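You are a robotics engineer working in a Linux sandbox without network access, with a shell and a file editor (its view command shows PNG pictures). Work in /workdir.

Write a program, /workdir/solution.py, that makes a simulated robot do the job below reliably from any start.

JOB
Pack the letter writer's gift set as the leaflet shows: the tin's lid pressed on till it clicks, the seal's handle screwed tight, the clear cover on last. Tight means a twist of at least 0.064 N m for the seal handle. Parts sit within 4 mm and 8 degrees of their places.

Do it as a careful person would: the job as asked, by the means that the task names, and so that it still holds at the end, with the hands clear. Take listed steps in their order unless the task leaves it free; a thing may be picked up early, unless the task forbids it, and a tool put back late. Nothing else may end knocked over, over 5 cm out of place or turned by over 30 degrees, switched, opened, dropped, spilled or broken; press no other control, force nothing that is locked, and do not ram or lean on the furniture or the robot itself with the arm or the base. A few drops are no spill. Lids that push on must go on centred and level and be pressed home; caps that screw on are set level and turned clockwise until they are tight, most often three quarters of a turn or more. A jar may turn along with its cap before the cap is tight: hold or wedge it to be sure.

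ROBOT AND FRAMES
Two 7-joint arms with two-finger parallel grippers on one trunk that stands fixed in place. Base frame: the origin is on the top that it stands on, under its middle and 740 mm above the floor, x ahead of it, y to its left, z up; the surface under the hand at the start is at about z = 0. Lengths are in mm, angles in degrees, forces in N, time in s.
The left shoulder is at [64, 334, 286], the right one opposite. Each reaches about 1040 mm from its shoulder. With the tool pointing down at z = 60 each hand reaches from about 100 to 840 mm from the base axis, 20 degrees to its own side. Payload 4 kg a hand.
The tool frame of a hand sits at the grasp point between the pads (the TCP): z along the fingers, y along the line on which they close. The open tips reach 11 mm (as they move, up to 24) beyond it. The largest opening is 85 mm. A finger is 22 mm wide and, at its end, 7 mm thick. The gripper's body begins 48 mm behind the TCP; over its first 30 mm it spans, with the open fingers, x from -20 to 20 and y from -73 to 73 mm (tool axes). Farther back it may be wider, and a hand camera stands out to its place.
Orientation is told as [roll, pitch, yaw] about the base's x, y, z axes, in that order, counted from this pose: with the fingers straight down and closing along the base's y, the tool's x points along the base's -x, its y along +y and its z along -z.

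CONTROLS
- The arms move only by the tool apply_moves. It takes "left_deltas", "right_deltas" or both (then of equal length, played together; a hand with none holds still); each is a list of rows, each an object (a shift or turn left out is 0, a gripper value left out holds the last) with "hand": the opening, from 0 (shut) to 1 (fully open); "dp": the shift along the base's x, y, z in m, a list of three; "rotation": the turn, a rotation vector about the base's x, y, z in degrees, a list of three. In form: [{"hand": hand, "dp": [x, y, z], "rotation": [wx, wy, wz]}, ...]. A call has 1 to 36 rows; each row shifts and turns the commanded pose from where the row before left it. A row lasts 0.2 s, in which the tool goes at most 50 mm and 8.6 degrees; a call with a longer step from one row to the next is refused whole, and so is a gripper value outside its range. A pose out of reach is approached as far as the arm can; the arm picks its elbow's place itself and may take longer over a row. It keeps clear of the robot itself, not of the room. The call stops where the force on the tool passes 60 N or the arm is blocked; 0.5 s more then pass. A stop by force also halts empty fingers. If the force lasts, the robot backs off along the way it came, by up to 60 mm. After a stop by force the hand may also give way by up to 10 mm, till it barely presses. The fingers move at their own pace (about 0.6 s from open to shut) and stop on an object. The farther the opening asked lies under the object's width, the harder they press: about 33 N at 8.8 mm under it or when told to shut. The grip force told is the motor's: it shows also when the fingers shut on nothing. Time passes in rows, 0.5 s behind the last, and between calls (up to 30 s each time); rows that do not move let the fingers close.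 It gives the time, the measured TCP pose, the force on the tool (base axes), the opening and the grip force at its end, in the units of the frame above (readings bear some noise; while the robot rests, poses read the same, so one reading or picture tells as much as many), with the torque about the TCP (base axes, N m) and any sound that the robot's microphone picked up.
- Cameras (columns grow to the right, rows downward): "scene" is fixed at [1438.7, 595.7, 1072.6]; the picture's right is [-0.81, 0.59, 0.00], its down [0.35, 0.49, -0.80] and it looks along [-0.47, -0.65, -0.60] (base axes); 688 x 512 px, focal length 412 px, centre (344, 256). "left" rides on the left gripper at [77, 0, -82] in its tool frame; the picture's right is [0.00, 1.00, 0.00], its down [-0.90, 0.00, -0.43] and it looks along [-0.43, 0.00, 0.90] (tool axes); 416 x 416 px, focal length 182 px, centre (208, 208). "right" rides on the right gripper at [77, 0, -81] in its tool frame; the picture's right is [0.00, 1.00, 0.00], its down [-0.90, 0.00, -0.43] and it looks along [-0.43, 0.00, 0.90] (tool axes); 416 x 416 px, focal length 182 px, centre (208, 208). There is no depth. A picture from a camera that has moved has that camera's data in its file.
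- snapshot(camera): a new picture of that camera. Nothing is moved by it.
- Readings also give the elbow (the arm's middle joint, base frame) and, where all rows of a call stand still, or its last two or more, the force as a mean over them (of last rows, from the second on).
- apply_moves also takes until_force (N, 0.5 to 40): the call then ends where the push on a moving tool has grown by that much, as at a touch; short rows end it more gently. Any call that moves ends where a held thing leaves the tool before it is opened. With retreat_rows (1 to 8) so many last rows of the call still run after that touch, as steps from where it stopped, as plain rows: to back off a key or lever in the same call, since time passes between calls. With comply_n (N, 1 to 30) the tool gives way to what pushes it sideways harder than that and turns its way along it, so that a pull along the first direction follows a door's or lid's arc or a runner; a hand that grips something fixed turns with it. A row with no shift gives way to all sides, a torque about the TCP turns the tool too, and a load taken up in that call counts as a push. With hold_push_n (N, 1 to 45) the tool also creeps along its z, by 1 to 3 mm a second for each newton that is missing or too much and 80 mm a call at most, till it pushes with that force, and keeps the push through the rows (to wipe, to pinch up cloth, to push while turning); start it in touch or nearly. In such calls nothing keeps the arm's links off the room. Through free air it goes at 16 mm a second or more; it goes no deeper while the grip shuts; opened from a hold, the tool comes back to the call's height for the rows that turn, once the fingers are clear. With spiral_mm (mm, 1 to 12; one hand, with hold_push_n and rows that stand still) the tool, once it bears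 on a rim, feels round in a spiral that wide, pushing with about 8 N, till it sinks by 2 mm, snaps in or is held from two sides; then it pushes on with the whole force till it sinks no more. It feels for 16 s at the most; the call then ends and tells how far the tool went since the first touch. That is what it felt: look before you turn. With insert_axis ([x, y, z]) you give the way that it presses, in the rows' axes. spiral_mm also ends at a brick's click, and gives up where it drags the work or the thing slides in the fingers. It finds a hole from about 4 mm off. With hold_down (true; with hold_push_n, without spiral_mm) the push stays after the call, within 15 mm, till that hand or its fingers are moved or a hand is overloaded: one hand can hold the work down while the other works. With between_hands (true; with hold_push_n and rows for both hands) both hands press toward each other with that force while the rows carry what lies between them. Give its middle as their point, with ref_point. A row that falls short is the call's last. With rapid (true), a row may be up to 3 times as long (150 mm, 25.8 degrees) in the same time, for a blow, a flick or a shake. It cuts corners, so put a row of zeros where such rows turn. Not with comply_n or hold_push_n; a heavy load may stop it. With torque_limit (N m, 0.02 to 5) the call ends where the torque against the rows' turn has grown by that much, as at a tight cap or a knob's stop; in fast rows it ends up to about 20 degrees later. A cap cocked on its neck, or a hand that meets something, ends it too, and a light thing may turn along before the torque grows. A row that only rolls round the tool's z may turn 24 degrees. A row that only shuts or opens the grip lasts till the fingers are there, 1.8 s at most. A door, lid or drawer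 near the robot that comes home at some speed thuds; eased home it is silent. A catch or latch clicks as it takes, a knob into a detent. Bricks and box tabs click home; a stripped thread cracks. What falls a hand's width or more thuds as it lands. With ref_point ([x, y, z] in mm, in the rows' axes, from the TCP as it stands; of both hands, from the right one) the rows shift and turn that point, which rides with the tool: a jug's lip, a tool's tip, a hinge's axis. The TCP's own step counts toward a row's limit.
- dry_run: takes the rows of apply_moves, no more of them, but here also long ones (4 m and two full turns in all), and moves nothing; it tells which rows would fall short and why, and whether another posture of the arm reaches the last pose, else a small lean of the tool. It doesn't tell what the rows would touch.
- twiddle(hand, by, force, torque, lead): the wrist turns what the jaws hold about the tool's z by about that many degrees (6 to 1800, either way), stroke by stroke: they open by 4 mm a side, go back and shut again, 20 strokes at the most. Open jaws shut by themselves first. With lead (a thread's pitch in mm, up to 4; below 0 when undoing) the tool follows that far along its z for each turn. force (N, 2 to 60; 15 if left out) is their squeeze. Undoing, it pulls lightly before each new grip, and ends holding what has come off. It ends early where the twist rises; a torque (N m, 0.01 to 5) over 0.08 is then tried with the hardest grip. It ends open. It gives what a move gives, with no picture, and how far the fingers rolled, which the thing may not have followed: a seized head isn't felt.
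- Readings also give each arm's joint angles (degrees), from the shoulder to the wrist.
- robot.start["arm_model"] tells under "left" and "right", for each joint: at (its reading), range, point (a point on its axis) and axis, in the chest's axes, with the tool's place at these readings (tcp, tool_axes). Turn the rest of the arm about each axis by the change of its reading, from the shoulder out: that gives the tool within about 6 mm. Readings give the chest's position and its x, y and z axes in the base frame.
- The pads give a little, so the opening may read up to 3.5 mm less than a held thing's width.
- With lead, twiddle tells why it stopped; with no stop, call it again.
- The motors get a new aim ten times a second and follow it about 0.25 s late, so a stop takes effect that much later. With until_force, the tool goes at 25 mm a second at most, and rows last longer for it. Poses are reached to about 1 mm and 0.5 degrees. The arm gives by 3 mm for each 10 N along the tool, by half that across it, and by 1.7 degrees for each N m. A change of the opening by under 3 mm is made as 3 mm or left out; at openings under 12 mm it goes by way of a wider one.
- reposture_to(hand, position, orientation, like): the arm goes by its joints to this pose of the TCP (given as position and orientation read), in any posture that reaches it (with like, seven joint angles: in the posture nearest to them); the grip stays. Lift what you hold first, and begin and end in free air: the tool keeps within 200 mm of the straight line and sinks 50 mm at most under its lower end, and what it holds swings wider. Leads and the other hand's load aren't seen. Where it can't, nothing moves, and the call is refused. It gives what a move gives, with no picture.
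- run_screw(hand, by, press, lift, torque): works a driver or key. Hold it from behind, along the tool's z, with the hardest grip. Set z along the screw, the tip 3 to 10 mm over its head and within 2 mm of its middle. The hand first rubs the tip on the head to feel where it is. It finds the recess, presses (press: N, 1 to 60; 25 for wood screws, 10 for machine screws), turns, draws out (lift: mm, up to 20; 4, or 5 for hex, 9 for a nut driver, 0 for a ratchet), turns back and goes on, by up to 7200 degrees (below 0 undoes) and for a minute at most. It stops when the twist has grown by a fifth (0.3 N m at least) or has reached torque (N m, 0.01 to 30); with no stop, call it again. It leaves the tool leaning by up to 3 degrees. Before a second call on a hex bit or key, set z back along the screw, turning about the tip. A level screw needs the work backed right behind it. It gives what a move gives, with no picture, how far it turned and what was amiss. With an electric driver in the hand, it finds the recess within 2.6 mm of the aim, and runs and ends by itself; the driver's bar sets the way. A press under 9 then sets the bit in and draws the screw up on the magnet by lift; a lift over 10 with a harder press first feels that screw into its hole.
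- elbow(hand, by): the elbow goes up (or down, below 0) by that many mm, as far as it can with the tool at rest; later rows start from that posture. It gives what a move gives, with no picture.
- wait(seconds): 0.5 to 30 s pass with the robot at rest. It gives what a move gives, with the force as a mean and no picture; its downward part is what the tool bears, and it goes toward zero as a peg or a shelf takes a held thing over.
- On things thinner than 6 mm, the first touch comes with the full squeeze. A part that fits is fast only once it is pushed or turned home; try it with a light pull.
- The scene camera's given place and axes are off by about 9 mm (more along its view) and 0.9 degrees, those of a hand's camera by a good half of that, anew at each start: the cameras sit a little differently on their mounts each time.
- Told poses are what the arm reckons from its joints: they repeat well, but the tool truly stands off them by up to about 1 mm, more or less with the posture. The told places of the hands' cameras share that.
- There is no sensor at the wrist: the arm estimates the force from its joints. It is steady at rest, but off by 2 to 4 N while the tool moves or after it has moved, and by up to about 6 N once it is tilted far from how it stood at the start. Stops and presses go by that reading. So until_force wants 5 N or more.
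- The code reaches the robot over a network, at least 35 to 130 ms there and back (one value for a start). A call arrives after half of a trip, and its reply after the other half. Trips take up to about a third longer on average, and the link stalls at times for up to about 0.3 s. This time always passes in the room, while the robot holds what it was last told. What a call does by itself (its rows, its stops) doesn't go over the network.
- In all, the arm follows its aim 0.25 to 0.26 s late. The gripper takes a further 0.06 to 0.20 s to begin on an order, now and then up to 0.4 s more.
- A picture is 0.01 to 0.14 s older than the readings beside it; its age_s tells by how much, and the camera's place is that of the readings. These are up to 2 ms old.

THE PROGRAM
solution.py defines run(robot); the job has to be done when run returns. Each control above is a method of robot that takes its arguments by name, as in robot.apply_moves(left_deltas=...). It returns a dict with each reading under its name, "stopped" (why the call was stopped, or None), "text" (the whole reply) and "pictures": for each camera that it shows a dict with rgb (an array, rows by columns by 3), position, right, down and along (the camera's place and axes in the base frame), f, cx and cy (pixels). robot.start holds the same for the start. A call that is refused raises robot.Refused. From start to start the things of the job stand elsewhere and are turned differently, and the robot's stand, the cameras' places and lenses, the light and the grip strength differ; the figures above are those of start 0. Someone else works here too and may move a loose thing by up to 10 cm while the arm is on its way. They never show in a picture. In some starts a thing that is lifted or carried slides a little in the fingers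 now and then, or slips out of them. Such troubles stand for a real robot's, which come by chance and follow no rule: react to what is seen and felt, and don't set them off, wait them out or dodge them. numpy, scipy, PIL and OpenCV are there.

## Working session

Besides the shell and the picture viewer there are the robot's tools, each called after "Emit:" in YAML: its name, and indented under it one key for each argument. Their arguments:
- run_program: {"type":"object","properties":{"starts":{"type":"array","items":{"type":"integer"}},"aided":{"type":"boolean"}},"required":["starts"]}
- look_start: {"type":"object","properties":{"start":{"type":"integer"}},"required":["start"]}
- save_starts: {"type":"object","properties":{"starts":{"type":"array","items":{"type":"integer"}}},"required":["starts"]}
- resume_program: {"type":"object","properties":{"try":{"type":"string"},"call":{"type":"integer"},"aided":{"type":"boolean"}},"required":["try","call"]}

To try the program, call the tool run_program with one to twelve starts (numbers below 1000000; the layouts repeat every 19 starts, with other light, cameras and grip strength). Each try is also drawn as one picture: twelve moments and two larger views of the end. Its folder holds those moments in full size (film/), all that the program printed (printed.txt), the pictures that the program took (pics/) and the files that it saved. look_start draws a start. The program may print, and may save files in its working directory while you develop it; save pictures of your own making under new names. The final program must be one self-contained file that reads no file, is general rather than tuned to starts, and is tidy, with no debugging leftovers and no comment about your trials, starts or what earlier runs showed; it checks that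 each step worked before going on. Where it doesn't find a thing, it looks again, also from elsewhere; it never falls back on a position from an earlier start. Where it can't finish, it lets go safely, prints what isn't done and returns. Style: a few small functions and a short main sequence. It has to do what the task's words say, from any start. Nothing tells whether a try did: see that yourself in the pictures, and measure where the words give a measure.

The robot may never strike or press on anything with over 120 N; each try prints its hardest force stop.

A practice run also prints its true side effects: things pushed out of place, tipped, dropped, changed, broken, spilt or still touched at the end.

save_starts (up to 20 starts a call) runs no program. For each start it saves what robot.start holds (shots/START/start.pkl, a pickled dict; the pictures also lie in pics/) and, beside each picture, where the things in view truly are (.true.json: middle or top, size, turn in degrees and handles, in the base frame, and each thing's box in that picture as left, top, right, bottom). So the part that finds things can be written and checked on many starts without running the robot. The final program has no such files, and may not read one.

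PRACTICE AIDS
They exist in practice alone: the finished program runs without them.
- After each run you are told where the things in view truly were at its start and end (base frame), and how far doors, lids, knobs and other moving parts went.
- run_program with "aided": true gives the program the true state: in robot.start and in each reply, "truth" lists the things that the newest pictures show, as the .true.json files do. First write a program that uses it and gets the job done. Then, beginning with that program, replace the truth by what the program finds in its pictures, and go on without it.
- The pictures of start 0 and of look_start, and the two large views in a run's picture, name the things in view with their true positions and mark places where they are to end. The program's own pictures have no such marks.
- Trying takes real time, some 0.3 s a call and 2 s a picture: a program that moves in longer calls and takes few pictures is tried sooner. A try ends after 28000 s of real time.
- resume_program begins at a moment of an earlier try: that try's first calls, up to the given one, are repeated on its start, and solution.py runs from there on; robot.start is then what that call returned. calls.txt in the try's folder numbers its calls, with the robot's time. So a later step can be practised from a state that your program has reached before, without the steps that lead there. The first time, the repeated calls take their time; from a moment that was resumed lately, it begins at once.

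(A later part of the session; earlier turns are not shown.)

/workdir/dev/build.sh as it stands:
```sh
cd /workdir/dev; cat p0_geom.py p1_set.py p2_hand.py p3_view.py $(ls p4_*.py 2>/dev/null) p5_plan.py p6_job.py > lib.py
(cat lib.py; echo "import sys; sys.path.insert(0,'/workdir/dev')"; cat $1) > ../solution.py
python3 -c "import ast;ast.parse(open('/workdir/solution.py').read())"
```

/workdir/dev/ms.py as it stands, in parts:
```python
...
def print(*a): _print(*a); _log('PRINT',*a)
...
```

View /workdir/pics/a.png

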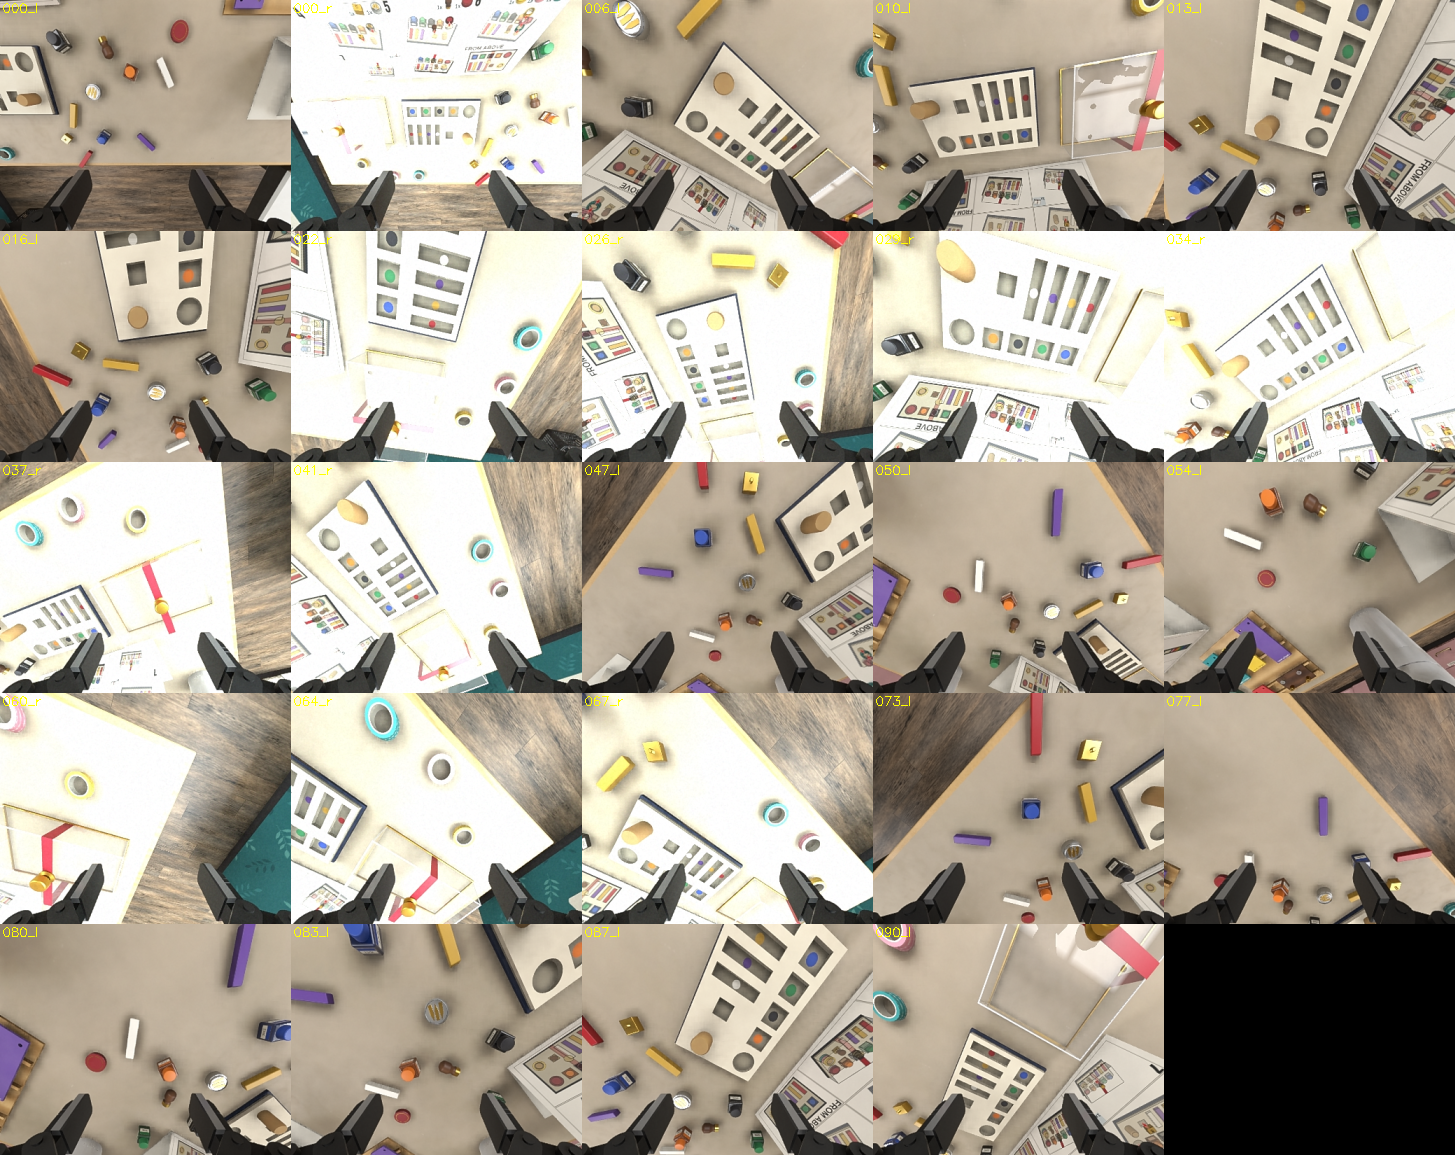

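Emit:
save_starts:
  starts: [1000,1001,1002,1003,1004,1005,1006,1007,1008,1009,1010,1011,1012,1013,1014,1015,1016,1017,1018,1019]

```text
shots/1000: start.pkl, pics/000_scene.true.json, pics/000_right.true.json, pics/000_left.true.json
shots/1001: start.pkl, pics/000_scene.true.json, pics/000_right.true.json, pics/000_left.true.json
shots/1002: start.pkl, pics/000_scene.true.json, pics/000_right.true.json, pics/000_left.true.json
shots/1003: start.pkl, pics/000_scene.true.json, pics/000_right.true.json, pics/000_left.true.json
shots/1004: start.pkl, pics/000_scene.true.json, pics/000_right.true.json, pics/000_left.true.json
shots/1005: start.pkl, pics/000_scene.true.json, pics/000_right.true.json, pics/000_left.true.json
shots/1006: start.pkl, pics/000_scene.true.json, pics/000_right.true.json, pics/000_left.true.json
shots/1007: start.pkl, pics/000_scene.true.json, pics/000_right.true.json, pics/000_left.true.json
shots/1008: start.pkl, pics/000_scene.true.json, pics/000_right.true.json, pics/000_left.true.json
shots/1009: start.pkl, pics/000_scene.true.json, pics/000_right.true.json, pics/000_left.true.json
shots/1010: start.pkl, pics/000_scene.true.json, pics/000_right.true.json, pics/000_left.true.json
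shots/1011: start.pkl, pics/000_scene.true.json, pics/000_right.true.json, pics/000_left.true.json
shots/1012: start.pkl, pics/000_scene.true.json, pics/000_right.true.json, pics/000_left.true.json
shots/1013: start.pkl, pics/000_scene.true.json, pics/000_right.true.json, pics/000_left.true.json
shots/1014: start.pkl, pics/000_scene.true.json, pics/000_right.true.json, pics/000_left.true.json
shots/1015: start.pkl, pics/000_scene.true.json, pics/000_right.true.json, pics/000_left.true.json
shots/1016: start.pkl, pics/000_scene.true.json, pics/000_right.true.json, pics/000_left.true.json
shots/1017: start.pkl, pics/000_scene.true.json, pics/000_right.true.json, pics/000_left.true.json
shots/1018: start.pkl, pics/000_scene.true.json, pics/000_right.true.json, pics/000_left.true.json
shots/1019: start.pkl, pics/000_scene.true.json, pics/000_right.true.json, pics/000_left.true.json
```

```bash
cd /workdir/dev; cat > t59.py <<'E'
import glob,numpy as np,sys
from PIL import Image
seen=set()
for d in sorted(glob.glob('/workdir/runs/*')+glob.glob('/workdir/shots/*')):
    s=int(d.split('start')[-1].split('/')[-1])
    if s in seen or s<int(sys.argv[1]): continue
    o=[]
    try:
        for c in ('left','right','scene'):
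            a=np.array(Image.open(f'{d}/pics/000_{c}.png').convert('RGB'))[:300 if c!='scene' else 512].astype(float)
            o.append(f"{c} p50={np.median(a):4.0f} p80={np.percentile(a,80):4.0f} clip={(a.max(2)>=252).mean():.2f}")
    except FileNotFoundError: continue
    seen.add(s); print(f'{s:5d} L{s%19:2d}',*o,sep=' | ')
E
python3 t59.py 0
```

```text
    0 L 0 | left p50= 133 p80= 164 clip=0.00 | right p50= 116 p80= 147 clip=0.00 | scene p50= 102 p80= 144 clip=0.01
   15 L15 | left p50= 143 p80= 177 clip=0.00 | right p50= 136 p80= 169 clip=0.01 | scene p50= 117 p80= 163 clip=0.02
    4 L 4 | left p50= 126 p80= 161 clip=0.00 | right p50= 149 p80= 190 clip=0.00 | scene p50= 101 p80= 163 clip=0.01
    9 L 9 | left p50= 116 p80= 159 clip=0.00 | right p50= 123 p80= 159 clip=0.00 | scene p50= 106 p80= 156 clip=0.01
    7 L 7 | left p50= 145 p80= 194 clip=0.05 | right p50= 124 p80= 159 clip=0.00 | scene p50= 113 p80= 170 clip=0.02
   11 L11 | left p50= 125 p80= 162 clip=0.00 | right p50= 145 p80= 186 clip=0.00 | scene p50= 108 p80= 147 clip=0.01
   14 L14 | left p50= 145 p80= 169 clip=0.00 | right p50= 136 p80= 176 clip=0.01 | scene p50=  98 p80= 141 clip=0.01
   17 L17 | left p50= 127 p80= 152 clip=0.00 | right p50= 121 p80= 150 clip=0.00 | scene p50=  91 p80= 135 clip=0.00
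    2 L 2 | left p50= 149 p80= 197 clip=0.04 | right p50= 157 p80= 204 clip=0.01 | scene p50= 118 p80= 178 clip=0.02
    8 L 8 | left p50= 150 p80= 176 clip=0.00 | right p50= 133 p80= 165 clip=0.00 | scene p50= 114 p80= 166 clip=0.03
    1 L 1 | left p50= 110 p80= 141 clip=0.00 | right p50= 111 p80= 139 clip=0.00 | scene p50= 100 p80= 146 clip=0.02
   10 L10 | left p50= 131 p80= 164 clip=0.00 | right p50= 134 p80= 168 clip=0.00 | scene p50= 108 p80= 154 clip=0.01
    3 L 3 | left p50= 114 p80= 136 clip=0.00 | right p50= 133 p80= 159 clip=0.00 | scene p50= 110 p80= 145 clip=0.00
    5 L 5 | left p50= 175 p80= 201 clip=0.03 | right p50= 183 p80= 213 clip=0.09 | scene p50= 123 p80= 184 clip=0.02
    6 L 6 | left p50= 140 p80= 178 clip=0.04 | right p50= 138 p80= 190 clip=0.00 | scene p50= 103 p80= 138 clip=0.00
   12 L12 | left p50= 120 p80= 149 clip=0.00 | right p50= 123 p80= 155 clip=0.00 | scene p50=  91 p80= 141 clip=0.00
   13 L13 | left p50= 140 p80= 171 clip=0.00 | right p50= 147 p80= 183 clip=0.00 | scene p50= 116 p80= 160 clip=0.00
   16 L16 | left p50= 163 p80= 211 clip=0.05 | right p50= 149 p80= 192 clip=0.00 | scene p50= 122 p80= 184 clip=0.01
   18 L18 | left p50= 144 p80= 164 clip=0.00 | right p50= 150 p80= 180 clip=0.00 | scene p50= 109 p80= 156 clip=0.02
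   26 L 7 | left p50= 109 p80= 154 clip=0.00 | right p50= 123 p80= 161 clip=0.00 | scene p50=  98 p80= 157 clip=0.01
   31 L12 | left p50= 126 p80= 148 clip=0.00 | right p50= 129 p80= 165 clip=0.00 | scene p50= 112 p80= 160 clip=0.01
   34 L15 | left p50= 137 p80= 174 clip=0.00 | right p50= 130 p80= 164 clip=0.00 | scene p50= 121 p80= 170 clip=0.01
  101 L 6 | left p50= 143 p80= 192 clip=0.00 | right p50= 154 p80= 190 clip=0.00 | scene p50= 129 p80= 178 clip=0.02
  102 L 7 | left p50= 122 p80= 163 clip=0.00 | right p50= 127 p80= 164 clip=0.00 | scene p50= 104 p80= 153 clip=0.01
  103 L 8 | left p50= 121 p80= 142 clip=0.00 | right p50= 127 p80= 156 clip=0.00 | scene p50= 106 p80= 162 clip=0.01
  104 L 9 | left p50= 126 p80= 167 clip=0.00 | right p50= 156 p80= 203 clip=0.04 | scene p50=  86 p80= 129 clip=0.00
  105 L10 | left p50= 127 p80= 157 clip=0.00 | right p50= 154 p80= 188 clip=0.01 | scene p50= 130 p80= 175 clip=0.02
  106 L11 | left p50= 112 p80= 150 clip=0.00 | right p50= 134 p80= 169 clip=0.00 | scene p50= 108 p80= 162 clip=0.01
  107 L12 | left p50= 156 p80= 181 clip=0.00 | right p50= 139 p80= 174 clip=0.00 | scene p50= 121 p80= 176 clip=0.03
  108 L13 | left p50= 142 p80= 165 clip=0.00 | right p50= 131 p80= 161 clip=0.00 | scene p50= 112 p80= 167 clip=0.02
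  109 L14 | left p50= 124 p80= 150 clip=0.00 | right p50= 114 p80= 155 clip=0.00 | scene p50=  91 p80= 144 clip=0.01
  110 L15 | left p50= 169 p80= 200 clip=0.05 | right p50= 165 p80= 198 clip=0.02 | scene p50= 109 p80= 164 clip=0.01
  111 L16 | left p50= 100 p80= 156 clip=0.00 | right p50= 151 p80= 195 clip=0.00 | scene p50= 116 p80= 171 clip=0.07
  112 L17 | left p50= 137 p80= 150 clip=0.00 | right p50= 149 p80= 177 clip=0.01 | scene p50= 111 p80= 156 clip=0.00
  113 L18 | left p50= 118 p80= 152 clip=0.00 | right p50= 136 p80= 171 clip=0.00 | scene p50=  96 p80= 154 clip=0.00
  114 L 0 | left p50= 162 p80= 183 clip=0.01 | right p50= 158 p80= 194 clip=0.01 | scene p50= 122 p80= 191 clip=0.06
  115 L 1 | left p50= 131 p80= 152 clip=0.00 | right p50= 131 p80= 158 clip=0.00 | scene p50=  82 p80= 124 clip=0.00
  116 L 2 | left p50=  98 p80= 144 clip=0.00 | right p50= 108 p80= 141 clip=0.00 | scene p50=  88 p80= 149 clip=0.00
  117 L 3 | left p50= 124 p80= 149 clip=0.00 | right p50= 138 p80= 169 clip=0.00 | scene p50=  97 p80= 143 clip=0.00
  118 L 4 | left p50= 136 p80= 170 clip=0.01 | right p50= 148 p80= 191 clip=0.00 | scene p50=  94 p80= 161 clip=0.01
  119 L 5 | left p50= 151 p80= 169 clip=0.00 | right p50= 153 p80= 178 clip=0.00 | scene p50=  98 p80= 147 clip=0.00
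  120 L 6 | left p50= 133 p80= 179 clip=0.04 | right p50= 149 p80= 197 clip=0.00 | scene p50= 108 p80= 163 clip=0.01
  121 L 7 | left p50= 142 p80= 188 clip=0.00 | right p50= 139 p80= 178 clip=0.00 | scene p50= 119 p80= 166 clip=0.01
  122 L 8 | left p50= 123 p80= 138 clip=0.00 | right p50= 124 p80= 154 clip=0.00 | scene p50= 113 p80= 164 clip=0.01
  123 L 9 | left p50= 138 p80= 178 clip=0.01 | right p50= 132 p80= 169 clip=0.00 | scene p50= 113 p80= 164 clip=0.02
  124 L10 | left p50= 131 p80= 159 clip=0.00 | right p50= 126 p80= 154 clip=0.00 | scene p50=  99 p80= 149 clip=0.01
  125 L11 | left p50= 112 p80= 155 clip=0.00 | right p50= 104 p80= 135 clip=0.00 | scene p50= 105 p80= 167 clip=0.01
  126 L12 | left p50= 131 p80= 157 clip=0.00 | right p50= 160 p80= 198 clip=0.01 | scene p50= 116 p80= 172 clip=0.01
  127 L13 | left p50= 154 p80= 181 clip=0.00 | right p50= 253 p80= 255 clip=0.70 | scene p50= 114 p80= 157 clip=0.00
  128 L14 | left p50= 125 p80= 143 clip=0.00 | right p50= 130 p80= 164 clip=0.00 | scene p50= 103 p80= 142 clip=0.01
  129 L15 | left p50= 122 p80= 138 clip=0.00 | right p50= 102 p80= 128 clip=0.00 | scene p50=  85 p80= 129 clip=0.00
  130 L16 | left p50= 111 p80= 158 clip=0.00 | right p50= 130 p80= 166 clip=0.00 | scene p50= 102 p80= 148 clip=0.00
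  131 L17 | left p50= 120 p80= 145 clip=0.00 | right p50= 140 p80= 173 clip=0.00 | scene p50= 104 p80= 151 clip=0.01
  132 L18 | left p50= 116 p80= 146 clip=0.00 | right p50= 120 p80= 148 clip=0.00 | scene p50=  97 p80= 140 clip=0.01
  133 L 0 | left p50= 119 p80= 142 clip=0.00 | right p50= 158 p80= 196 clip=0.01 | scene p50= 110 p80= 158 clip=0.00
 1000 L12 | left p50= 155 p80= 181 clip=0.01 | right p50= 111 p80= 144 clip=0.00 | scene p50= 102 p80= 149 clip=0.01
 1001 L13 | left p50= 128 p80= 146 clip=0.00 | right p50= 130 p80= 175 clip=0.00 | scene p50= 109 p80= 155 clip=0.01
 1002 L14 | left p50= 122 p80= 146 clip=0.00 | right p50= 127 p80= 164 clip=0.00 | scene p50= 109 p80= 152 clip=0.01
 1003 L15 | left p50= 139 p80= 169 clip=0.00 | right p50= 113 p80= 144 clip=0.00 | scene p50= 132 p80= 189 clip=0.06
 1004 L16 | left p50=  99 p80= 138 clip=0.00 | right p50= 133 p80= 166 clip=0.00 | scene p50= 102 p80= 147 clip=0.01
 1005 L17 | left p50= 110 p80= 134 clip=0.00 | right p50= 108 p80= 136 clip=0.00 | scene p50=  94 p80= 139 clip=0.00
 1006 L18 | left p50= 124 p80= 144 clip=0.00 | right p50= 141 p80= 170 clip=0.00 | scene p50= 101 p80= 147 clip=0.00
 1007 L 0 | left p50= 129 p80= 153 clip=0.00 | right p50= 124 p80= 156 clip=0.00 | scene p50=  91 p80= 133 clip=0.00
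 1008 L 1 | left p50= 146 p80= 178 clip=0.00 | right p50= 128 p80= 168 clip=0.01 | scene p50= 102 p80= 152 clip=0.02
 1009 L 2 | left p50= 118 p80= 160 clip=0.00 | right p50= 128 p80= 168 clip=0.00 | scene p50=  96 p80= 134 clip=0.00
 1010 L 3 | left p50= 138 p80= 171 clip=0.00 | right p50= 153 p80= 185 clip=0.00 | scene p50= 113 p80= 158 clip=0.02
 1011 L 4 | left p50=  94 p80= 122 clip=0.00 | right p50= 121 p80= 159 clip=0.00 | scene p50= 101 p80= 146 clip=0.01
 1012 L 5 | left p50= 143 p80= 165 clip=0.00 | right p50= 134 p80= 170 clip=0.00 | scene p50= 115 p80= 157 clip=0.01
 1013 L 6 | left p50= 153 p80= 197 clip=0.05 | right p50= 171 p80= 224 clip=0.04 | scene p50= 116 p80= 177 clip=0.03
 1014 L 7 | left p50= 120 p80= 156 clip=0.00 | right p50= 137 p80= 174 clip=0.00 | scene p50= 112 p80= 175 clip=0.01
 1015 L 8 | left p50= 111 p80= 143 clip=0.00 | right p50= 135 p80= 171 clip=0.00 | scene p50= 101 p80= 147 clip=0.00
 1016 L 9 | left p50= 113 p80= 152 clip=0.00 | right p50= 122 p80= 159 clip=0.00 | scene p50=  97 p80= 142 clip=0.01
 1017 L10 | left p50= 131 p80= 160 clip=0.00 | right p50= 113 p80= 139 clip=0.00 | scene p50=  95 p80= 140 clip=0.00
 1018 L11 | left p50= 156 p80= 199 clip=0.05 | right p50= 142 p80= 174 clip=0.00 | scene p50= 115 p80= 162 clip=0.01
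 1019 L12 | left p50= 138 p80= 168 clip=0.00 | right p50= 127 p80= 152 clip=0.00 | scene p50= 109 p80= 168 clip=0.02
```

Emit:
save_starts:
  starts: [1020,1021,1022,1023,1024,1025,1026,1027,1028,1029,1030,1031,1032,1033,1034,1035,1036,1037,1038,1039]

```text
shots/1020: start.pkl, pics/000_scene.true.json, pics/000_right.true.json, pics/000_left.true.json
shots/1021: start.pkl, pics/000_scene.true.json, pics/000_right.true.json, pics/000_left.true.json
shots/1022: start.pkl, pics/000_scene.true.json, pics/000_right.true.json, pics/000_left.true.json
shots/1023: start.pkl, pics/000_scene.true.json, pics/000_right.true.json, pics/000_left.true.json
shots/1024: start.pkl, pics/000_scene.true.json, pics/000_right.true.json, pics/000_left.true.json
shots/1025: start.pkl, pics/000_scene.true.json, pics/000_right.true.json, pics/000_left.true.json
shots/1026: start.pkl, pics/000_scene.true.json, pics/000_right.true.json, pics/000_left.true.json
shots/1027: start.pkl, pics/000_scene.true.json, pics/000_right.true.json, pics/000_left.true.json
shots/1028: start.pkl, pics/000_scene.true.json, pics/000_right.true.json, pics/000_left.true.json
shots/1029: start.pkl, pics/000_scene.true.json, pics/000_right.true.json, pics/000_left.true.json
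shots/1030: start.pkl, pics/000_scene.true.json, pics/000_right.true.json, pics/000_left.true.json
shots/1031: start.pkl, pics/000_scene.true.json, pics/000_right.true.json, pics/000_left.true.json
shots/1032: start.pkl, pics/000_scene.true.json, pics/000_right.true.json, pics/000_left.true.json
shots/1033: start.pkl, pics/000_scene.true.json, pics/000_right.true.json, pics/000_left.true.json
shots/1034: start.pkl, pics/000_scene.true.json, pics/000_right.true.json, pics/000_left.true.json
shots/1035: start.pkl, pics/000_scene.true.json, pics/000_right.true.json, pics/000_left.true.json
shots/1036: start.pkl, pics/000_scene.true.json, pics/000_right.true.json, pics/000_left.true.json
shots/1037: start.pkl, pics/000_scene.true.json, pics/000_right.true.json, pics/000_left.true.json
shots/1038: start.pkl, pics/000_scene.true.json, pics/000_right.true.json, pics/000_left.true.json
shots/1039: start.pkl, pics/000_scene.true.json, pics/000_right.true.json, pics/000_left.true.json
```

Emit:
save_starts:
  starts: [1040,1041,1042,1043,1044,1045,1046,1047,1048,1049,1050,1051,1052,1053,1054,1055,1056,1057,1058,1059]

```text
shots/1040: start.pkl, pics/000_scene.true.json, pics/000_right.true.json, pics/000_left.true.json
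shots/1041: start.pkl, pics/000_scene.true.json, pics/000_right.true.json, pics/000_left.true.json
shots/1042: start.pkl, pics/000_scene.true.json, pics/000_right.true.json, pics/000_left.true.json
shots/1043: start.pkl, pics/000_scene.true.json, pics/000_right.true.json, pics/000_left.true.json
shots/1044: start.pkl, pics/000_scene.true.json, pics/000_right.true.json, pics/000_left.true.json
shots/1045: start.pkl, pics/000_scene.true.json, pics/000_right.true.json, pics/000_left.true.json
shots/1046: start.pkl, pics/000_scene.true.json, pics/000_right.true.json, pics/000_left.true.json
shots/1047: start.pkl, pics/000_scene.true.json, pics/000_right.true.json, pics/000_left.true.json
shots/1048: start.pkl, pics/000_scene.true.json, pics/000_right.true.json, pics/000_left.true.json
start 1049: the simulator could not run this start; take another
shots/1050: start.pkl, pics/000_scene.true.json, pics/000_right.true.json, pics/000_left.true.json
shots/1051: start.pkl, pics/000_scene.true.json, pics/000_right.true.json, pics/000_left.true.json
shots/1052: start.pkl, pics/000_scene.true.json, pics/000_right.true.json, pics/000_left.true.json
shots/1053: start.pkl, pics/000_scene.true.json, pics/000_right.true.json, pics/000_left.true.json
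shots/1054: start.pkl, pics/000_scene.true.json, pics/000_right.true.json, pics/000_left.true.json
shots/1055: start.pkl, pics/000_scene.true.json, pics/000_right.true.json, pics/000_left.true.json
shots/1056: start.pkl, pics/000_scene.true.json, pics/000_right.true.json, pics/000_left.true.json
shots/1057: start.pkl, pics/000_scene.true.json, pics/000_right.true.json, pics/000_left.true.json
shots/1058: start.pkl, pics/000_scene.true.json, pics/000_right.true.json, pics/000_left.true.json
shots/1059: start.pkl, pics/000_scene.true.json, pics/000_right.true.json, pics/000_left.true.json
```

Emit:
save_starts:
  starts: [1060,1061,1062,1063,1064,1065,1066,1067,1068,1069,1070,1071,1072,1073,1074,1075,1076,1077,1078,1079]

```text
shots/1060: start.pkl, pics/000_scene.true.json, pics/000_right.true.json, pics/000_left.true.json
shots/1061: start.pkl, pics/000_scene.true.json, pics/000_right.true.json, pics/000_left.true.json
shots/1062: start.pkl, pics/000_scene.true.json, pics/000_right.true.json, pics/000_left.true.json
shots/1063: start.pkl, pics/000_scene.true.json, pics/000_right.true.json, pics/000_left.true.json
shots/1064: start.pkl, pics/000_scene.true.json, pics/000_right.true.json, pics/000_left.true.json
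shots/1065: start.pkl, pics/000_scene.true.json, pics/000_right.true.json, pics/000_left.true.json
shots/1066: start.pkl, pics/000_scene.true.json, pics/000_right.true.json, pics/000_left.true.json
shots/1067: start.pkl, pics/000_scene.true.json, pics/000_right.true.json, pics/000_left.true.json
start 1068: the simulator could not run this start; take another
shots/1069: start.pkl, pics/000_scene.true.json, pics/000_right.true.json, pics/000_left.true.json
shots/1070: start.pkl, pics/000_scene.true.json, pics/000_right.true.json, pics/000_left.true.json
shots/1071: start.pkl, pics/000_scene.true.json, pics/000_right.true.json, pics/000_left.true.json
shots/1072: start.pkl, pics/000_scene.true.json, pics/000_right.true.json, pics/000_left.true.json
shots/1073: start.pkl, pics/000_scene.true.json, pics/000_right.true.json, pics/000_left.true.json
shots/1074: start.pkl, pics/000_scene.true.json, pics/000_right.true.json, pics/000_left.true.json
shots/1075: start.pkl, pics/000_scene.true.json, pics/000_right.true.json, pics/000_left.true.json
shots/1076: start.pkl, pics/000_scene.true.json, pics/000_right.true.json, pics/000_left.true.json
shots/1077: start.pkl, pics/000_scene.true.json, pics/000_right.true.json, pics/000_left.true.json
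shots/1078: start.pkl, pics/000_scene.true.json, pics/000_right.true.json, pics/000_left.true.json
shots/1079: start.pkl, pics/000_scene.true.json, pics/000_right.true.json, pics/000_left.true.json
```

Emit:
save_starts:
  starts: [1080,1081,1082,1083,1084,1085,1086,1087,1088,1089,1090,1091,1092,1093,1094,1095,1096,1097,1098,1099]

```text
shots/1080: start.pkl, pics/000_scene.true.json, pics/000_right.true.json, pics/000_left.true.json
shots/1081: start.pkl, pics/000_scene.true.json, pics/000_right.true.json, pics/000_left.true.json
shots/1082: start.pkl, pics/000_scene.true.json, pics/000_right.true.json, pics/000_left.true.json
shots/1083: start.pkl, pics/000_scene.true.json, pics/000_right.true.json, pics/000_left.true.json
shots/1084: start.pkl, pics/000_scene.true.json, pics/000_right.true.json, pics/000_left.true.json
shots/1085: start.pkl, pics/000_scene.true.json, pics/000_right.true.json, pics/000_left.true.json
shots/1086: start.pkl, pics/000_scene.true.json, pics/000_right.true.json, pics/000_left.true.json
shots/1087: start.pkl, pics/000_scene.true.json, pics/000_right.true.json, pics/000_left.true.json
shots/1088: start.pkl, pics/000_scene.true.json, pics/000_right.true.json, pics/000_left.true.json
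shots/1089: start.pkl, pics/000_scene.true.json, pics/000_right.true.json, pics/000_left.true.json
shots/1090: start.pkl, pics/000_scene.true.json, pics/000_right.true.json, pics/000_left.true.json
shots/1091: start.pkl, pics/000_scene.true.json, pics/000_right.true.json, pics/000_left.true.json
shots/1092: start.pkl, pics/000_scene.true.json, pics/000_right.true.json, pics/000_left.true.json
shots/1093: start.pkl, pics/000_scene.true.json, pics/000_right.true.json, pics/000_left.true.json
shots/1094: start.pkl, pics/000_scene.true.json, pics/000_right.true.json, pics/000_left.true.json
shots/1095: start.pkl, pics/000_scene.true.json, pics/000_right.true.json, pics/000_left.true.json
shots/1096: start.pkl, pics/000_scene.true.json, pics/000_right.true.json, pics/000_left.true.json
shots/1097: start.pkl, pics/000_scene.true.json, pics/000_right.true.json, pics/000_left.true.json
shots/1098: start.pkl, pics/000_scene.true.json, pics/000_right.true.json, pics/000_left.true.json
shots/1099: start.pkl, pics/000_scene.true.json, pics/000_right.true.json, pics/000_left.true.json
```

Emit:
save_starts:
  starts: [1100,1101,1102,1103,1104,1105,1106,1107,1108,1109,1110,1111,1112,1113,1114,1115,1116,1117,1118,1119]

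```text
shots/1100: start.pkl, pics/000_scene.true.json, pics/000_right.true.json, pics/000_left.true.json
shots/1101: start.pkl, pics/000_scene.true.json, pics/000_right.true.json, pics/000_left.true.json
shots/1102: start.pkl, pics/000_scene.true.json, pics/000_right.true.json, pics/000_left.true.json
shots/1103: start.pkl, pics/000_scene.true.json, pics/000_right.true.json, pics/000_left.true.json
shots/1104: start.pkl, pics/000_scene.true.json, pics/000_right.true.json, pics/000_left.true.json
shots/1105: start.pkl, pics/000_scene.true.json, pics/000_right.true.json, pics/000_left.true.json
start 1106: the simulator could not run this start; take another
shots/1107: start.pkl, pics/000_scene.true.json, pics/000_right.true.json, pics/000_left.true.json
shots/1108: start.pkl, pics/000_scene.true.json, pics/000_right.true.json, pics/000_left.true.json
shots/1109: start.pkl, pics/000_scene.true.json, pics/000_right.true.json, pics/000_left.true.json
shots/1110: start.pkl, pics/000_scene.true.json, pics/000_right.true.json, pics/000_left.true.json
shots/1111: start.pkl, pics/000_scene.true.json, pics/000_right.true.json, pics/000_left.true.json
shots/1112: start.pkl, pics/000_scene.true.json, pics/000_right.true.json, pics/000_left.true.json
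shots/1113: start.pkl, pics/000_scene.true.json, pics/000_right.true.json, pics/000_left.true.json
shots/1114: start.pkl, pics/000_scene.true.json, pics/000_right.true.json, pics/000_left.true.json
shots/1115: start.pkl, pics/000_scene.true.json, pics/000_right.true.json, pics/000_left.true.json
shots/1116: start.pkl, pics/000_scene.true.json, pics/000_right.true.json, pics/000_left.true.json
shots/1117: start.pkl, pics/000_scene.true.json, pics/000_right.true.json, pics/000_left.true.json
shots/1118: start.pkl, pics/000_scene.true.json, pics/000_right.true.json, pics/000_left.true.json
shots/1119: start.pkl, pics/000_scene.true.json, pics/000_right.true.json, pics/000_left.true.json
```

Emit:
save_starts:
  starts: [1120,1121,1122,1123,1124,1125,1126,1127,1128,1129,1130,1131,1132,1133,1134,1135,1136,1137,1138,1139]

```text
shots/1120: start.pkl, pics/000_scene.true.json, pics/000_right.true.json, pics/000_left.true.json
shots/1121: start.pkl, pics/000_scene.true.json, pics/000_right.true.json, pics/000_left.true.json
shots/1122: start.pkl, pics/000_scene.true.json, pics/000_right.true.json, pics/000_left.true.json
shots/1123: start.pkl, pics/000_scene.true.json, pics/000_right.true.json, pics/000_left.true.json
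shots/1124: start.pkl, pics/000_scene.true.json, pics/000_right.true.json, pics/000_left.true.json
shots/1125: start.pkl, pics/000_scene.true.json, pics/000_right.true.json, pics/000_left.true.json
shots/1126: start.pkl, pics/000_scene.true.json, pics/000_right.true.json, pics/000_left.true.json
shots/1127: start.pkl, pics/000_scene.true.json, pics/000_right.true.json, pics/000_left.true.json
shots/1128: start.pkl, pics/000_scene.true.json, pics/000_right.true.json, pics/000_left.true.json
shots/1129: start.pkl, pics/000_scene.true.json, pics/000_right.true.json, pics/000_left.true.json
shots/1130: start.pkl, pics/000_scene.true.json, pics/000_right.true.json, pics/000_left.true.json
shots/1131: start.pkl, pics/000_scene.true.json, pics/000_right.true.json, pics/000_left.true.json
shots/1132: start.pkl, pics/000_scene.true.json, pics/000_right.true.json, pics/000_left.true.json
shots/1133: start.pkl, pics/000_scene.true.json, pics/000_right.true.json, pics/000_left.true.json
shots/1134: start.pkl, pics/000_scene.true.json, pics/000_right.true.json, pics/000_left.true.json
shots/1135: start.pkl, pics/000_scene.true.json, pics/000_right.true.json, pics/000_left.true.json
shots/1136: start.pkl, pics/000_scene.true.json, pics/000_right.true.json, pics/000_left.true.json
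shots/1137: start.pkl, pics/000_scene.true.json, pics/000_right.true.json, pics/000_left.true.json
shots/1138: start.pkl, pics/000_scene.true.json, pics/000_right.true.json, pics/000_left.true.json
shots/1139: start.pkl, pics/000_scene.true.json, pics/000_right.true.json, pics/000_left.true.json
```

```bash
cd /workdir/dev; cat > t60.py <<'E'
import glob,numpy as np,sys,cv2
from PIL import Image
R=[];seen=set()
for d in sorted(glob.glob('/workdir/runs/*')+glob.glob('/workdir/shots/*')):
    s=int(d.split('start')[-1].split('/')[-1])
    if s in seen: continue
    try:
        for c in ('left','right','scene'):
            a=np.array(Image.open(f'{d}/pics/000_{c}.png').convert('RGB'))[:300 if c!='scene' else 512].astype(np.float32)
            g=a.mean(2); m=np.median(a[(g>np.percentile(g,45))&(g<=np.percentile(g,85))],axis=0)
            R.append((s,c,np.percentile(a,70),(a.max(2)>=252).mean(),m[0]/m[1],m[2]/m[1],np.median(np.abs(cv2.Laplacian(g,cv2.CV_32F)))/np.percentile(a,70)*100,np.percentile(np.abs(cv2.Laplacian(g,cv2.CV_32F)),99.5)/np.percentile(a,70)*100))
    except FileNotFoundError: continue
    seen.add(s)
print(len(seen))
H=[r for r in R if r[1]!='scene']
for k,n in enumerate(('p70','clip','r/g','b/g','noise','sharp'),2):
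    S=sorted(H,key=lambda r:r[k]); f=lambda r:f'{r[0]}{r[1][0]}:{r[k]:.2f}'
    print(n,*map(f,S[:5]),'...',f'{S[len(S)//2][k]:.2f}','...',*map(f,S[-8:]))
S=sorted((r for r in R if r[1]=='scene'),key=lambda r:r[2]); print('scene',[(r[0],r[2]) for r in S[:3]+S[-3:]])
E
python3 t60.py
```

```text
192
p70 1011l:114.00 1057l:115.00 1082r:115.00 1031l:116.00 1067l:116.00 ... 154.00 ... 1042r:201.00 5r:202.00 1099r:203.00 1042l:205.00 1013r:211.00 1037l:212.00 1047r:227.00 127r:255.00
clip 7r:0.00 17l:0.00 8r:0.00 1r:0.00 3l:0.00 ... 0.00 ... 1099r:0.07 5r:0.09 1060r:0.09 1042l:0.10 1042r:0.11 1037l:0.20 1047r:0.23 127r:0.70
r/g 128r:0.94 3r:0.99 1076l:0.99 127r:1.00 1098l:1.00 ... 1.09 ... 1055l:1.18 1112l:1.19 34r:1.19 111l:1.19 1086l:1.20 34l:1.22 1043r:1.22 1008r:1.23
b/g 1008r:0.75 9l:0.76 130l:0.76 1043r:0.77 1008l:0.78 ... 0.86 ... 128r:0.93 1129r:0.94 1044r:0.94 1020r:0.94 1024r:0.96 112l:0.96 112r:0.97 127r:1.00
noise 5l:0.86 1133l:1.01 1138r:1.16 1045r:1.23 117r:1.28 ... 2.55 ... 128l:4.83 1087r:4.98 1046r:5.07 129r:5.08 1092l:5.11 1003r:5.22 9l:5.48 1052l:5.56
sharp 107l:18.86 1055l:20.58 101l:22.47 3l:23.66 1137l:24.52 ... 72.77 ... 1052l:204.32 1125r:207.78 1085l:208.45 1011r:211.57 1137r:220.66 1111r:234.10 1071r:239.28 1087r:248.49
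scene [(1067, np.float32(107.0)), (115, np.float32(113.0)), (129, np.float32(113.0)), (16, np.float32(174.0)), (1091, np.float32(174.0)), (1134, np.float32(174.0))]
```

```bash
cd /workdir/dev; sh build.sh main.py; cat ev.sh brief.sh
```

```text
# usage: ev.sh run part : the story of one part
sh brief.sh ../runs/$1 | sed 's/tray True \[[^]]*\] [-0-9.]* //g; s/ load None ;//g; s/like [-0-9.]* shown [0-9.]* ; still/still/g; s/direct //' | grep -E "^(PLAN|PRINT|PRINT DROP|SEARCH ;) $2" | sed "s/$2//g" | awk '/^PLAN/&&/; close/{sub(/^.*; close/,"  close")} {print}' | cut -c1-${3:-330}
grep -v -E '^(#|   dry)' $1/log.txt | cut -c1-200 | awk '/^PLAN/{printf "\n%s",$0;next} /^(PRINT|CAL|SEARCH|Trace)/{printf "\n%s",$0;next} {sub(/^ +/,""); printf " ; %s",$0}' | sed 's/np.float64//g; s/  */ /g; s/\[ /[/g; s/, /,/g'
```

Emit:
run_program:
  starts: [127,1047,1037]
  aided: true

```text
start 127: the program ran to its end; ended at 880 s after 620 calls; force stops 0; side effects: none; picture: runs/036_start127/film.png
truly, at the start (base frame, mm): small blue ink bottle middle [564.0, 245.0, 23.0], turned 51.0 degrees; small green ink bottle middle [225.0, 251.0, 23.0], turned -150.0 degrees; small black ink bottle middle [336.0, 179.0, 23.0], turned 117.0 degrees; small orange ink bottle middle [396.0, 334.0, 23.0], turned -24.0 degrees; red wax stick middle [647.0, 170.0, 8.0], turned -128.0 degrees; gold wax stick middle [503.0, 164.0, 8.0], turned 75.0 degrees; purple wax stick middle [585.0, 372.0, 8.0], turned 133.0 degrees; white wax stick middle [396.0, 419.0, 8.0], turned 119.0 degrees; teal tape roll middle [625.0, -85.0, 8.0], turned 122.0 degrees; pink tape roll middle [631.0, -187.0, 8.0], turned -101.0 degrees; yellow tape roll middle [570.0, -297.0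, 8.0], turned 33.0 degrees; nib tin middle [439.0, 233.0, 11.0], turned 64.0 degrees; seal die middle [572.0, 127.0, 12.0], turned 45.0 degrees; clear cover middle [416.0, -288.0, 46.0], turned 92.0 degrees; tin lid middle [315.0, 446.0, 5.0], turned -62.0 degrees; seal handle middle [347.0, 279.0, 12.0], turned -157.0 degrees
truly, at the end (base frame, mm): small blue ink bottle middle [373.0, -87.0, 35.0], turned -2.0 degrees; small green ink bottle middle [374.0, -44.0, 35.0], turned 178.0 degrees; small black ink bottle middle [376.0, -3.0, 35.0], turned 88.0 degrees; small orange ink bottle middle [377.0, 40.0, 35.0], turned -92.0 degrees; red wax stick middle [447.0, -99.0, 20.0], turned -92.0 degrees; gold wax stick middle [449.0, -70.0, 20.0], turned 88.0 degrees; purple wax stick middle [450.0, -41.0, 20.0], turned 88.0 degrees; white wax stick middle [451.0, -12.0, 20.0], turned 88.0 degrees; teal tape roll middle [625.0, -85.0, 8.0], turned 122.0 degrees; pink tape roll middle [631.0, -187.0, 8.0], turned -101.0 degrees; yellow tape roll middle [570.0, -297.0, 8.0], turned 33.0 degrees; nib tin middle [379.0, 87.0, 23.0], turned 33.0 degrees; seal die middle [451.0, 27.0, 24.0], turned -5.0 degrees; clear cover middle [416.0, -288.0, 46.0], turned 92.0 degrees; tin lid middle [379.0, 87.0, 33.0], turned -122.0 degrees; seal handle middle [451.0, 27.0, 49.0], turned -140.0 degrees
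gold wax stick: it slipped out of the fingers
black ink bottle: it does not sit in its place
black ink bottle: it is no longer there
teal tape roll: not found
teal tape roll: tried again, out of the leaflet's order
teal tape roll: not found
pink tape roll: tried again, out of the leaflet's order
yellow tape roll: tried again, out of the leaflet's order
Not packed: teal tape roll, pink tape roll, yellow tape roll, clear cover

start 1047: the program ran to its end; ended at 877 s after 638 calls; force stops 0; side effects: none; picture: runs/036_start1047/film.png
truly, at the start (base frame, mm): small blue ink bottle middle [131.0, -45.0, 23.0], turned 152.0 degrees; small green ink bottle middle [197.0, -12.0, 23.0], turned 160.0 degrees; small black ink bottle middle [271.0, 183.0, 23.0], turned 142.0 degrees; small orange ink bottle middle [252.0, -50.0, 23.0], turned -150.0 degrees; red wax stick middle [479.0, 15.0, 8.0], turned -1.0 degrees; gold wax stick middle [215.0, 77.0, 8.0], turned 68.0 degrees; purple wax stick middle [125.0, 136.0, 8.0], turned 35.0 degrees; white wax stick middle [454.0, 128.0, 8.0], turned -92.0 degrees; teal tape roll middle [682.0, -75.0, 8.0], turned 35.0 degrees; pink tape roll middle [535.0, -37.0, 8.0], turned -20.0 degrees; yellow tape roll middle [598.0, -97.0, 8.0], turned -146.0 degrees; nib tin middle [375.0, 81.0, 11.0], turned 24.0 degrees; seal die middle [316.0, -28.0, 12.0], turned 179.0 degrees; clear cover middle [674.0, -312.0, 46.0], turned 48.0 degrees; tin lid middle [300.0, 132.0, 5.0], turned 26.0 degrees; seal handle middle [607.0, -4.0, 12.0], turned -98.0 degrees
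truly, at the end (base frame, mm): small blue ink bottle middle [471.0, -219.0, 35.0], turned 45.0 degrees; small green ink bottle middle [441.0, -189.0, 35.0], turned 45.0 degrees; small black ink bottle middle [411.0, -159.0, 35.0], turned 45.0 degrees; small orange ink bottle middle [382.0, -130.0, 35.0], turned 135.0 degrees; red wax stick middle [531.0, -173.0, 20.0], turned -45.0 degrees; gold wax stick middle [511.0, -153.0, 20.0], turned 135.0 degrees; purple wax stick middle [490.0, -132.0, 20.0], turned -45.0 degrees; white wax stick middle [468.0, -112.0, 20.0], turned -45.0 degrees; teal tape roll middle [405.0, -41.0, 28.0], turned 56.0 degrees; pink tape roll middle [404.0, -41.0, 43.0], turned -5.0 degrees; yellow tape roll middle [406.0, -41.0, 58.0], turned -157.0 degrees; seal die middle [441.0, -84.0, 24.0], turned 134.0 degrees; clear cover middle [441.0, -126.0, 54.0], turned 136.0 degrees; tin lid middle [348.0, -97.0, 33.0], turned 32.0 degrees; seal handle middle [441.0, -84.0, 49.0], turned 109.0 degrees; leaflet middle [301.0, -303.0, 133.0], turned 133.0 degrees
white wax stick: it is no longer there
seal die: it slipped out of the fingers
seal handle: it slipped out of the fingers
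yellow tape roll: it is not where it was
yellow tape roll: it is not where it was
yellow tape roll: it is not where it was
yellow tape roll: it is not where it was
clear cover: it slipped out of the fingers
The gift set is packed.

start 1037: the program ran to its end; ended at 692 s after 501 calls; force stops 0; side effects: none; picture: runs/036_start1037/film.png
truly, at the start (base frame, mm): small blue ink bottle middle [106.0, 47.0, 23.0], turned -32.0 degrees; small green ink bottle middle [488.0, 1.0, 23.0], turned 36.0 degrees; small black ink bottle middle [518.0, 85.0, 23.0], turned -48.0 degrees; small orange ink bottle middle [251.0, 28.0, 23.0], turned 71.0 degrees; red wax stick middle [445.0, 138.0, 8.0], turned -121.0 degrees; gold wax stick middle [329.0, 166.0, 8.0], turned 72.0 degrees; purple wax stick middle [156.0, 196.0, 8.0], turned 84.0 degrees; white wax stick middle [381.0, 216.0, 8.0], turned -156.0 degrees; teal tape roll middle [837.0, -299.0, 8.0], turned 43.0 degrees; pink tape roll middle [719.0, -229.0, 8.0], turned -118.0 degrees; yellow tape roll middle [684.0, -135.0, 8.0], turned -164.0 degrees; nib tin middle [453.0, 48.0, 11.0], turned 130.0 degrees; seal die middle [540.0, 24.0, 12.0], turned 22.0 degrees; clear cover middle [657.0, -351.0, 46.0], turned 139.0 degrees; tin lid middle [265.0, 234.0, 5.0], turned 81.0 degrees; seal handle middle [618.0, 12.0, 12.0], turned 93.0 degrees
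truly, at the end (base frame, mm): small blue ink bottle middle [458.0, -223.0, 35.0], turned -48.0 degrees; small green ink bottle middle [429.0, -191.0, 35.0], turned 42.0 degrees; small black ink bottle middle [401.0, -160.0, 35.0], turned -48.0 degrees; small orange ink bottle middle [373.0, -130.0, 35.0], turned 42.0 degrees; red wax stick middle [520.0, -180.0, 20.0], turned -48.0 degrees; gold wax stick middle [501.0, -159.0, 20.0], turned 132.0 degrees; purple wax stick middle [480.0, -137.0, 20.0], turned 132.0 degrees; white wax stick middle [462.0, -115.0, 20.0], turned 132.0 degrees; teal tape roll middle [401.0, -41.0, 28.0], turned 26.0 degrees; pink tape roll middle [402.0, -40.0, 43.0], turned -93.0 degrees; yellow tape roll middle [402.0, -41.0, 58.0], turned -154.0 degrees; nib tin middle [340.0, -92.0, 23.0], turned 138.0 degrees; seal die middle [435.0, -86.0, 24.0], turned 40.0 degrees; clear cover middle [432.0, -127.0, 54.0], turned 131.0 degrees; tin lid middle [340.0, -92.0, 33.0], turned 95.0 degrees; seal handle middle [435.0, -86.0, 49.0], turned 115.0 degrees
teal tape roll: it does not go in
The gift set is packed.
```

```bash
cd /workdir/dev; cp lib.py ../solution.py; for r in ../runs/029_*; do echo == $r; grep -A17 -m3 -E "^(CAL|SEARCH)" $r/log.txt | grep -E "^(CAL|SEARCH|     [a-z])" | head -20; done
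```

```text
== ../runs/029_*grep: ../runs/029_*/log.txt: No such file or directory
```

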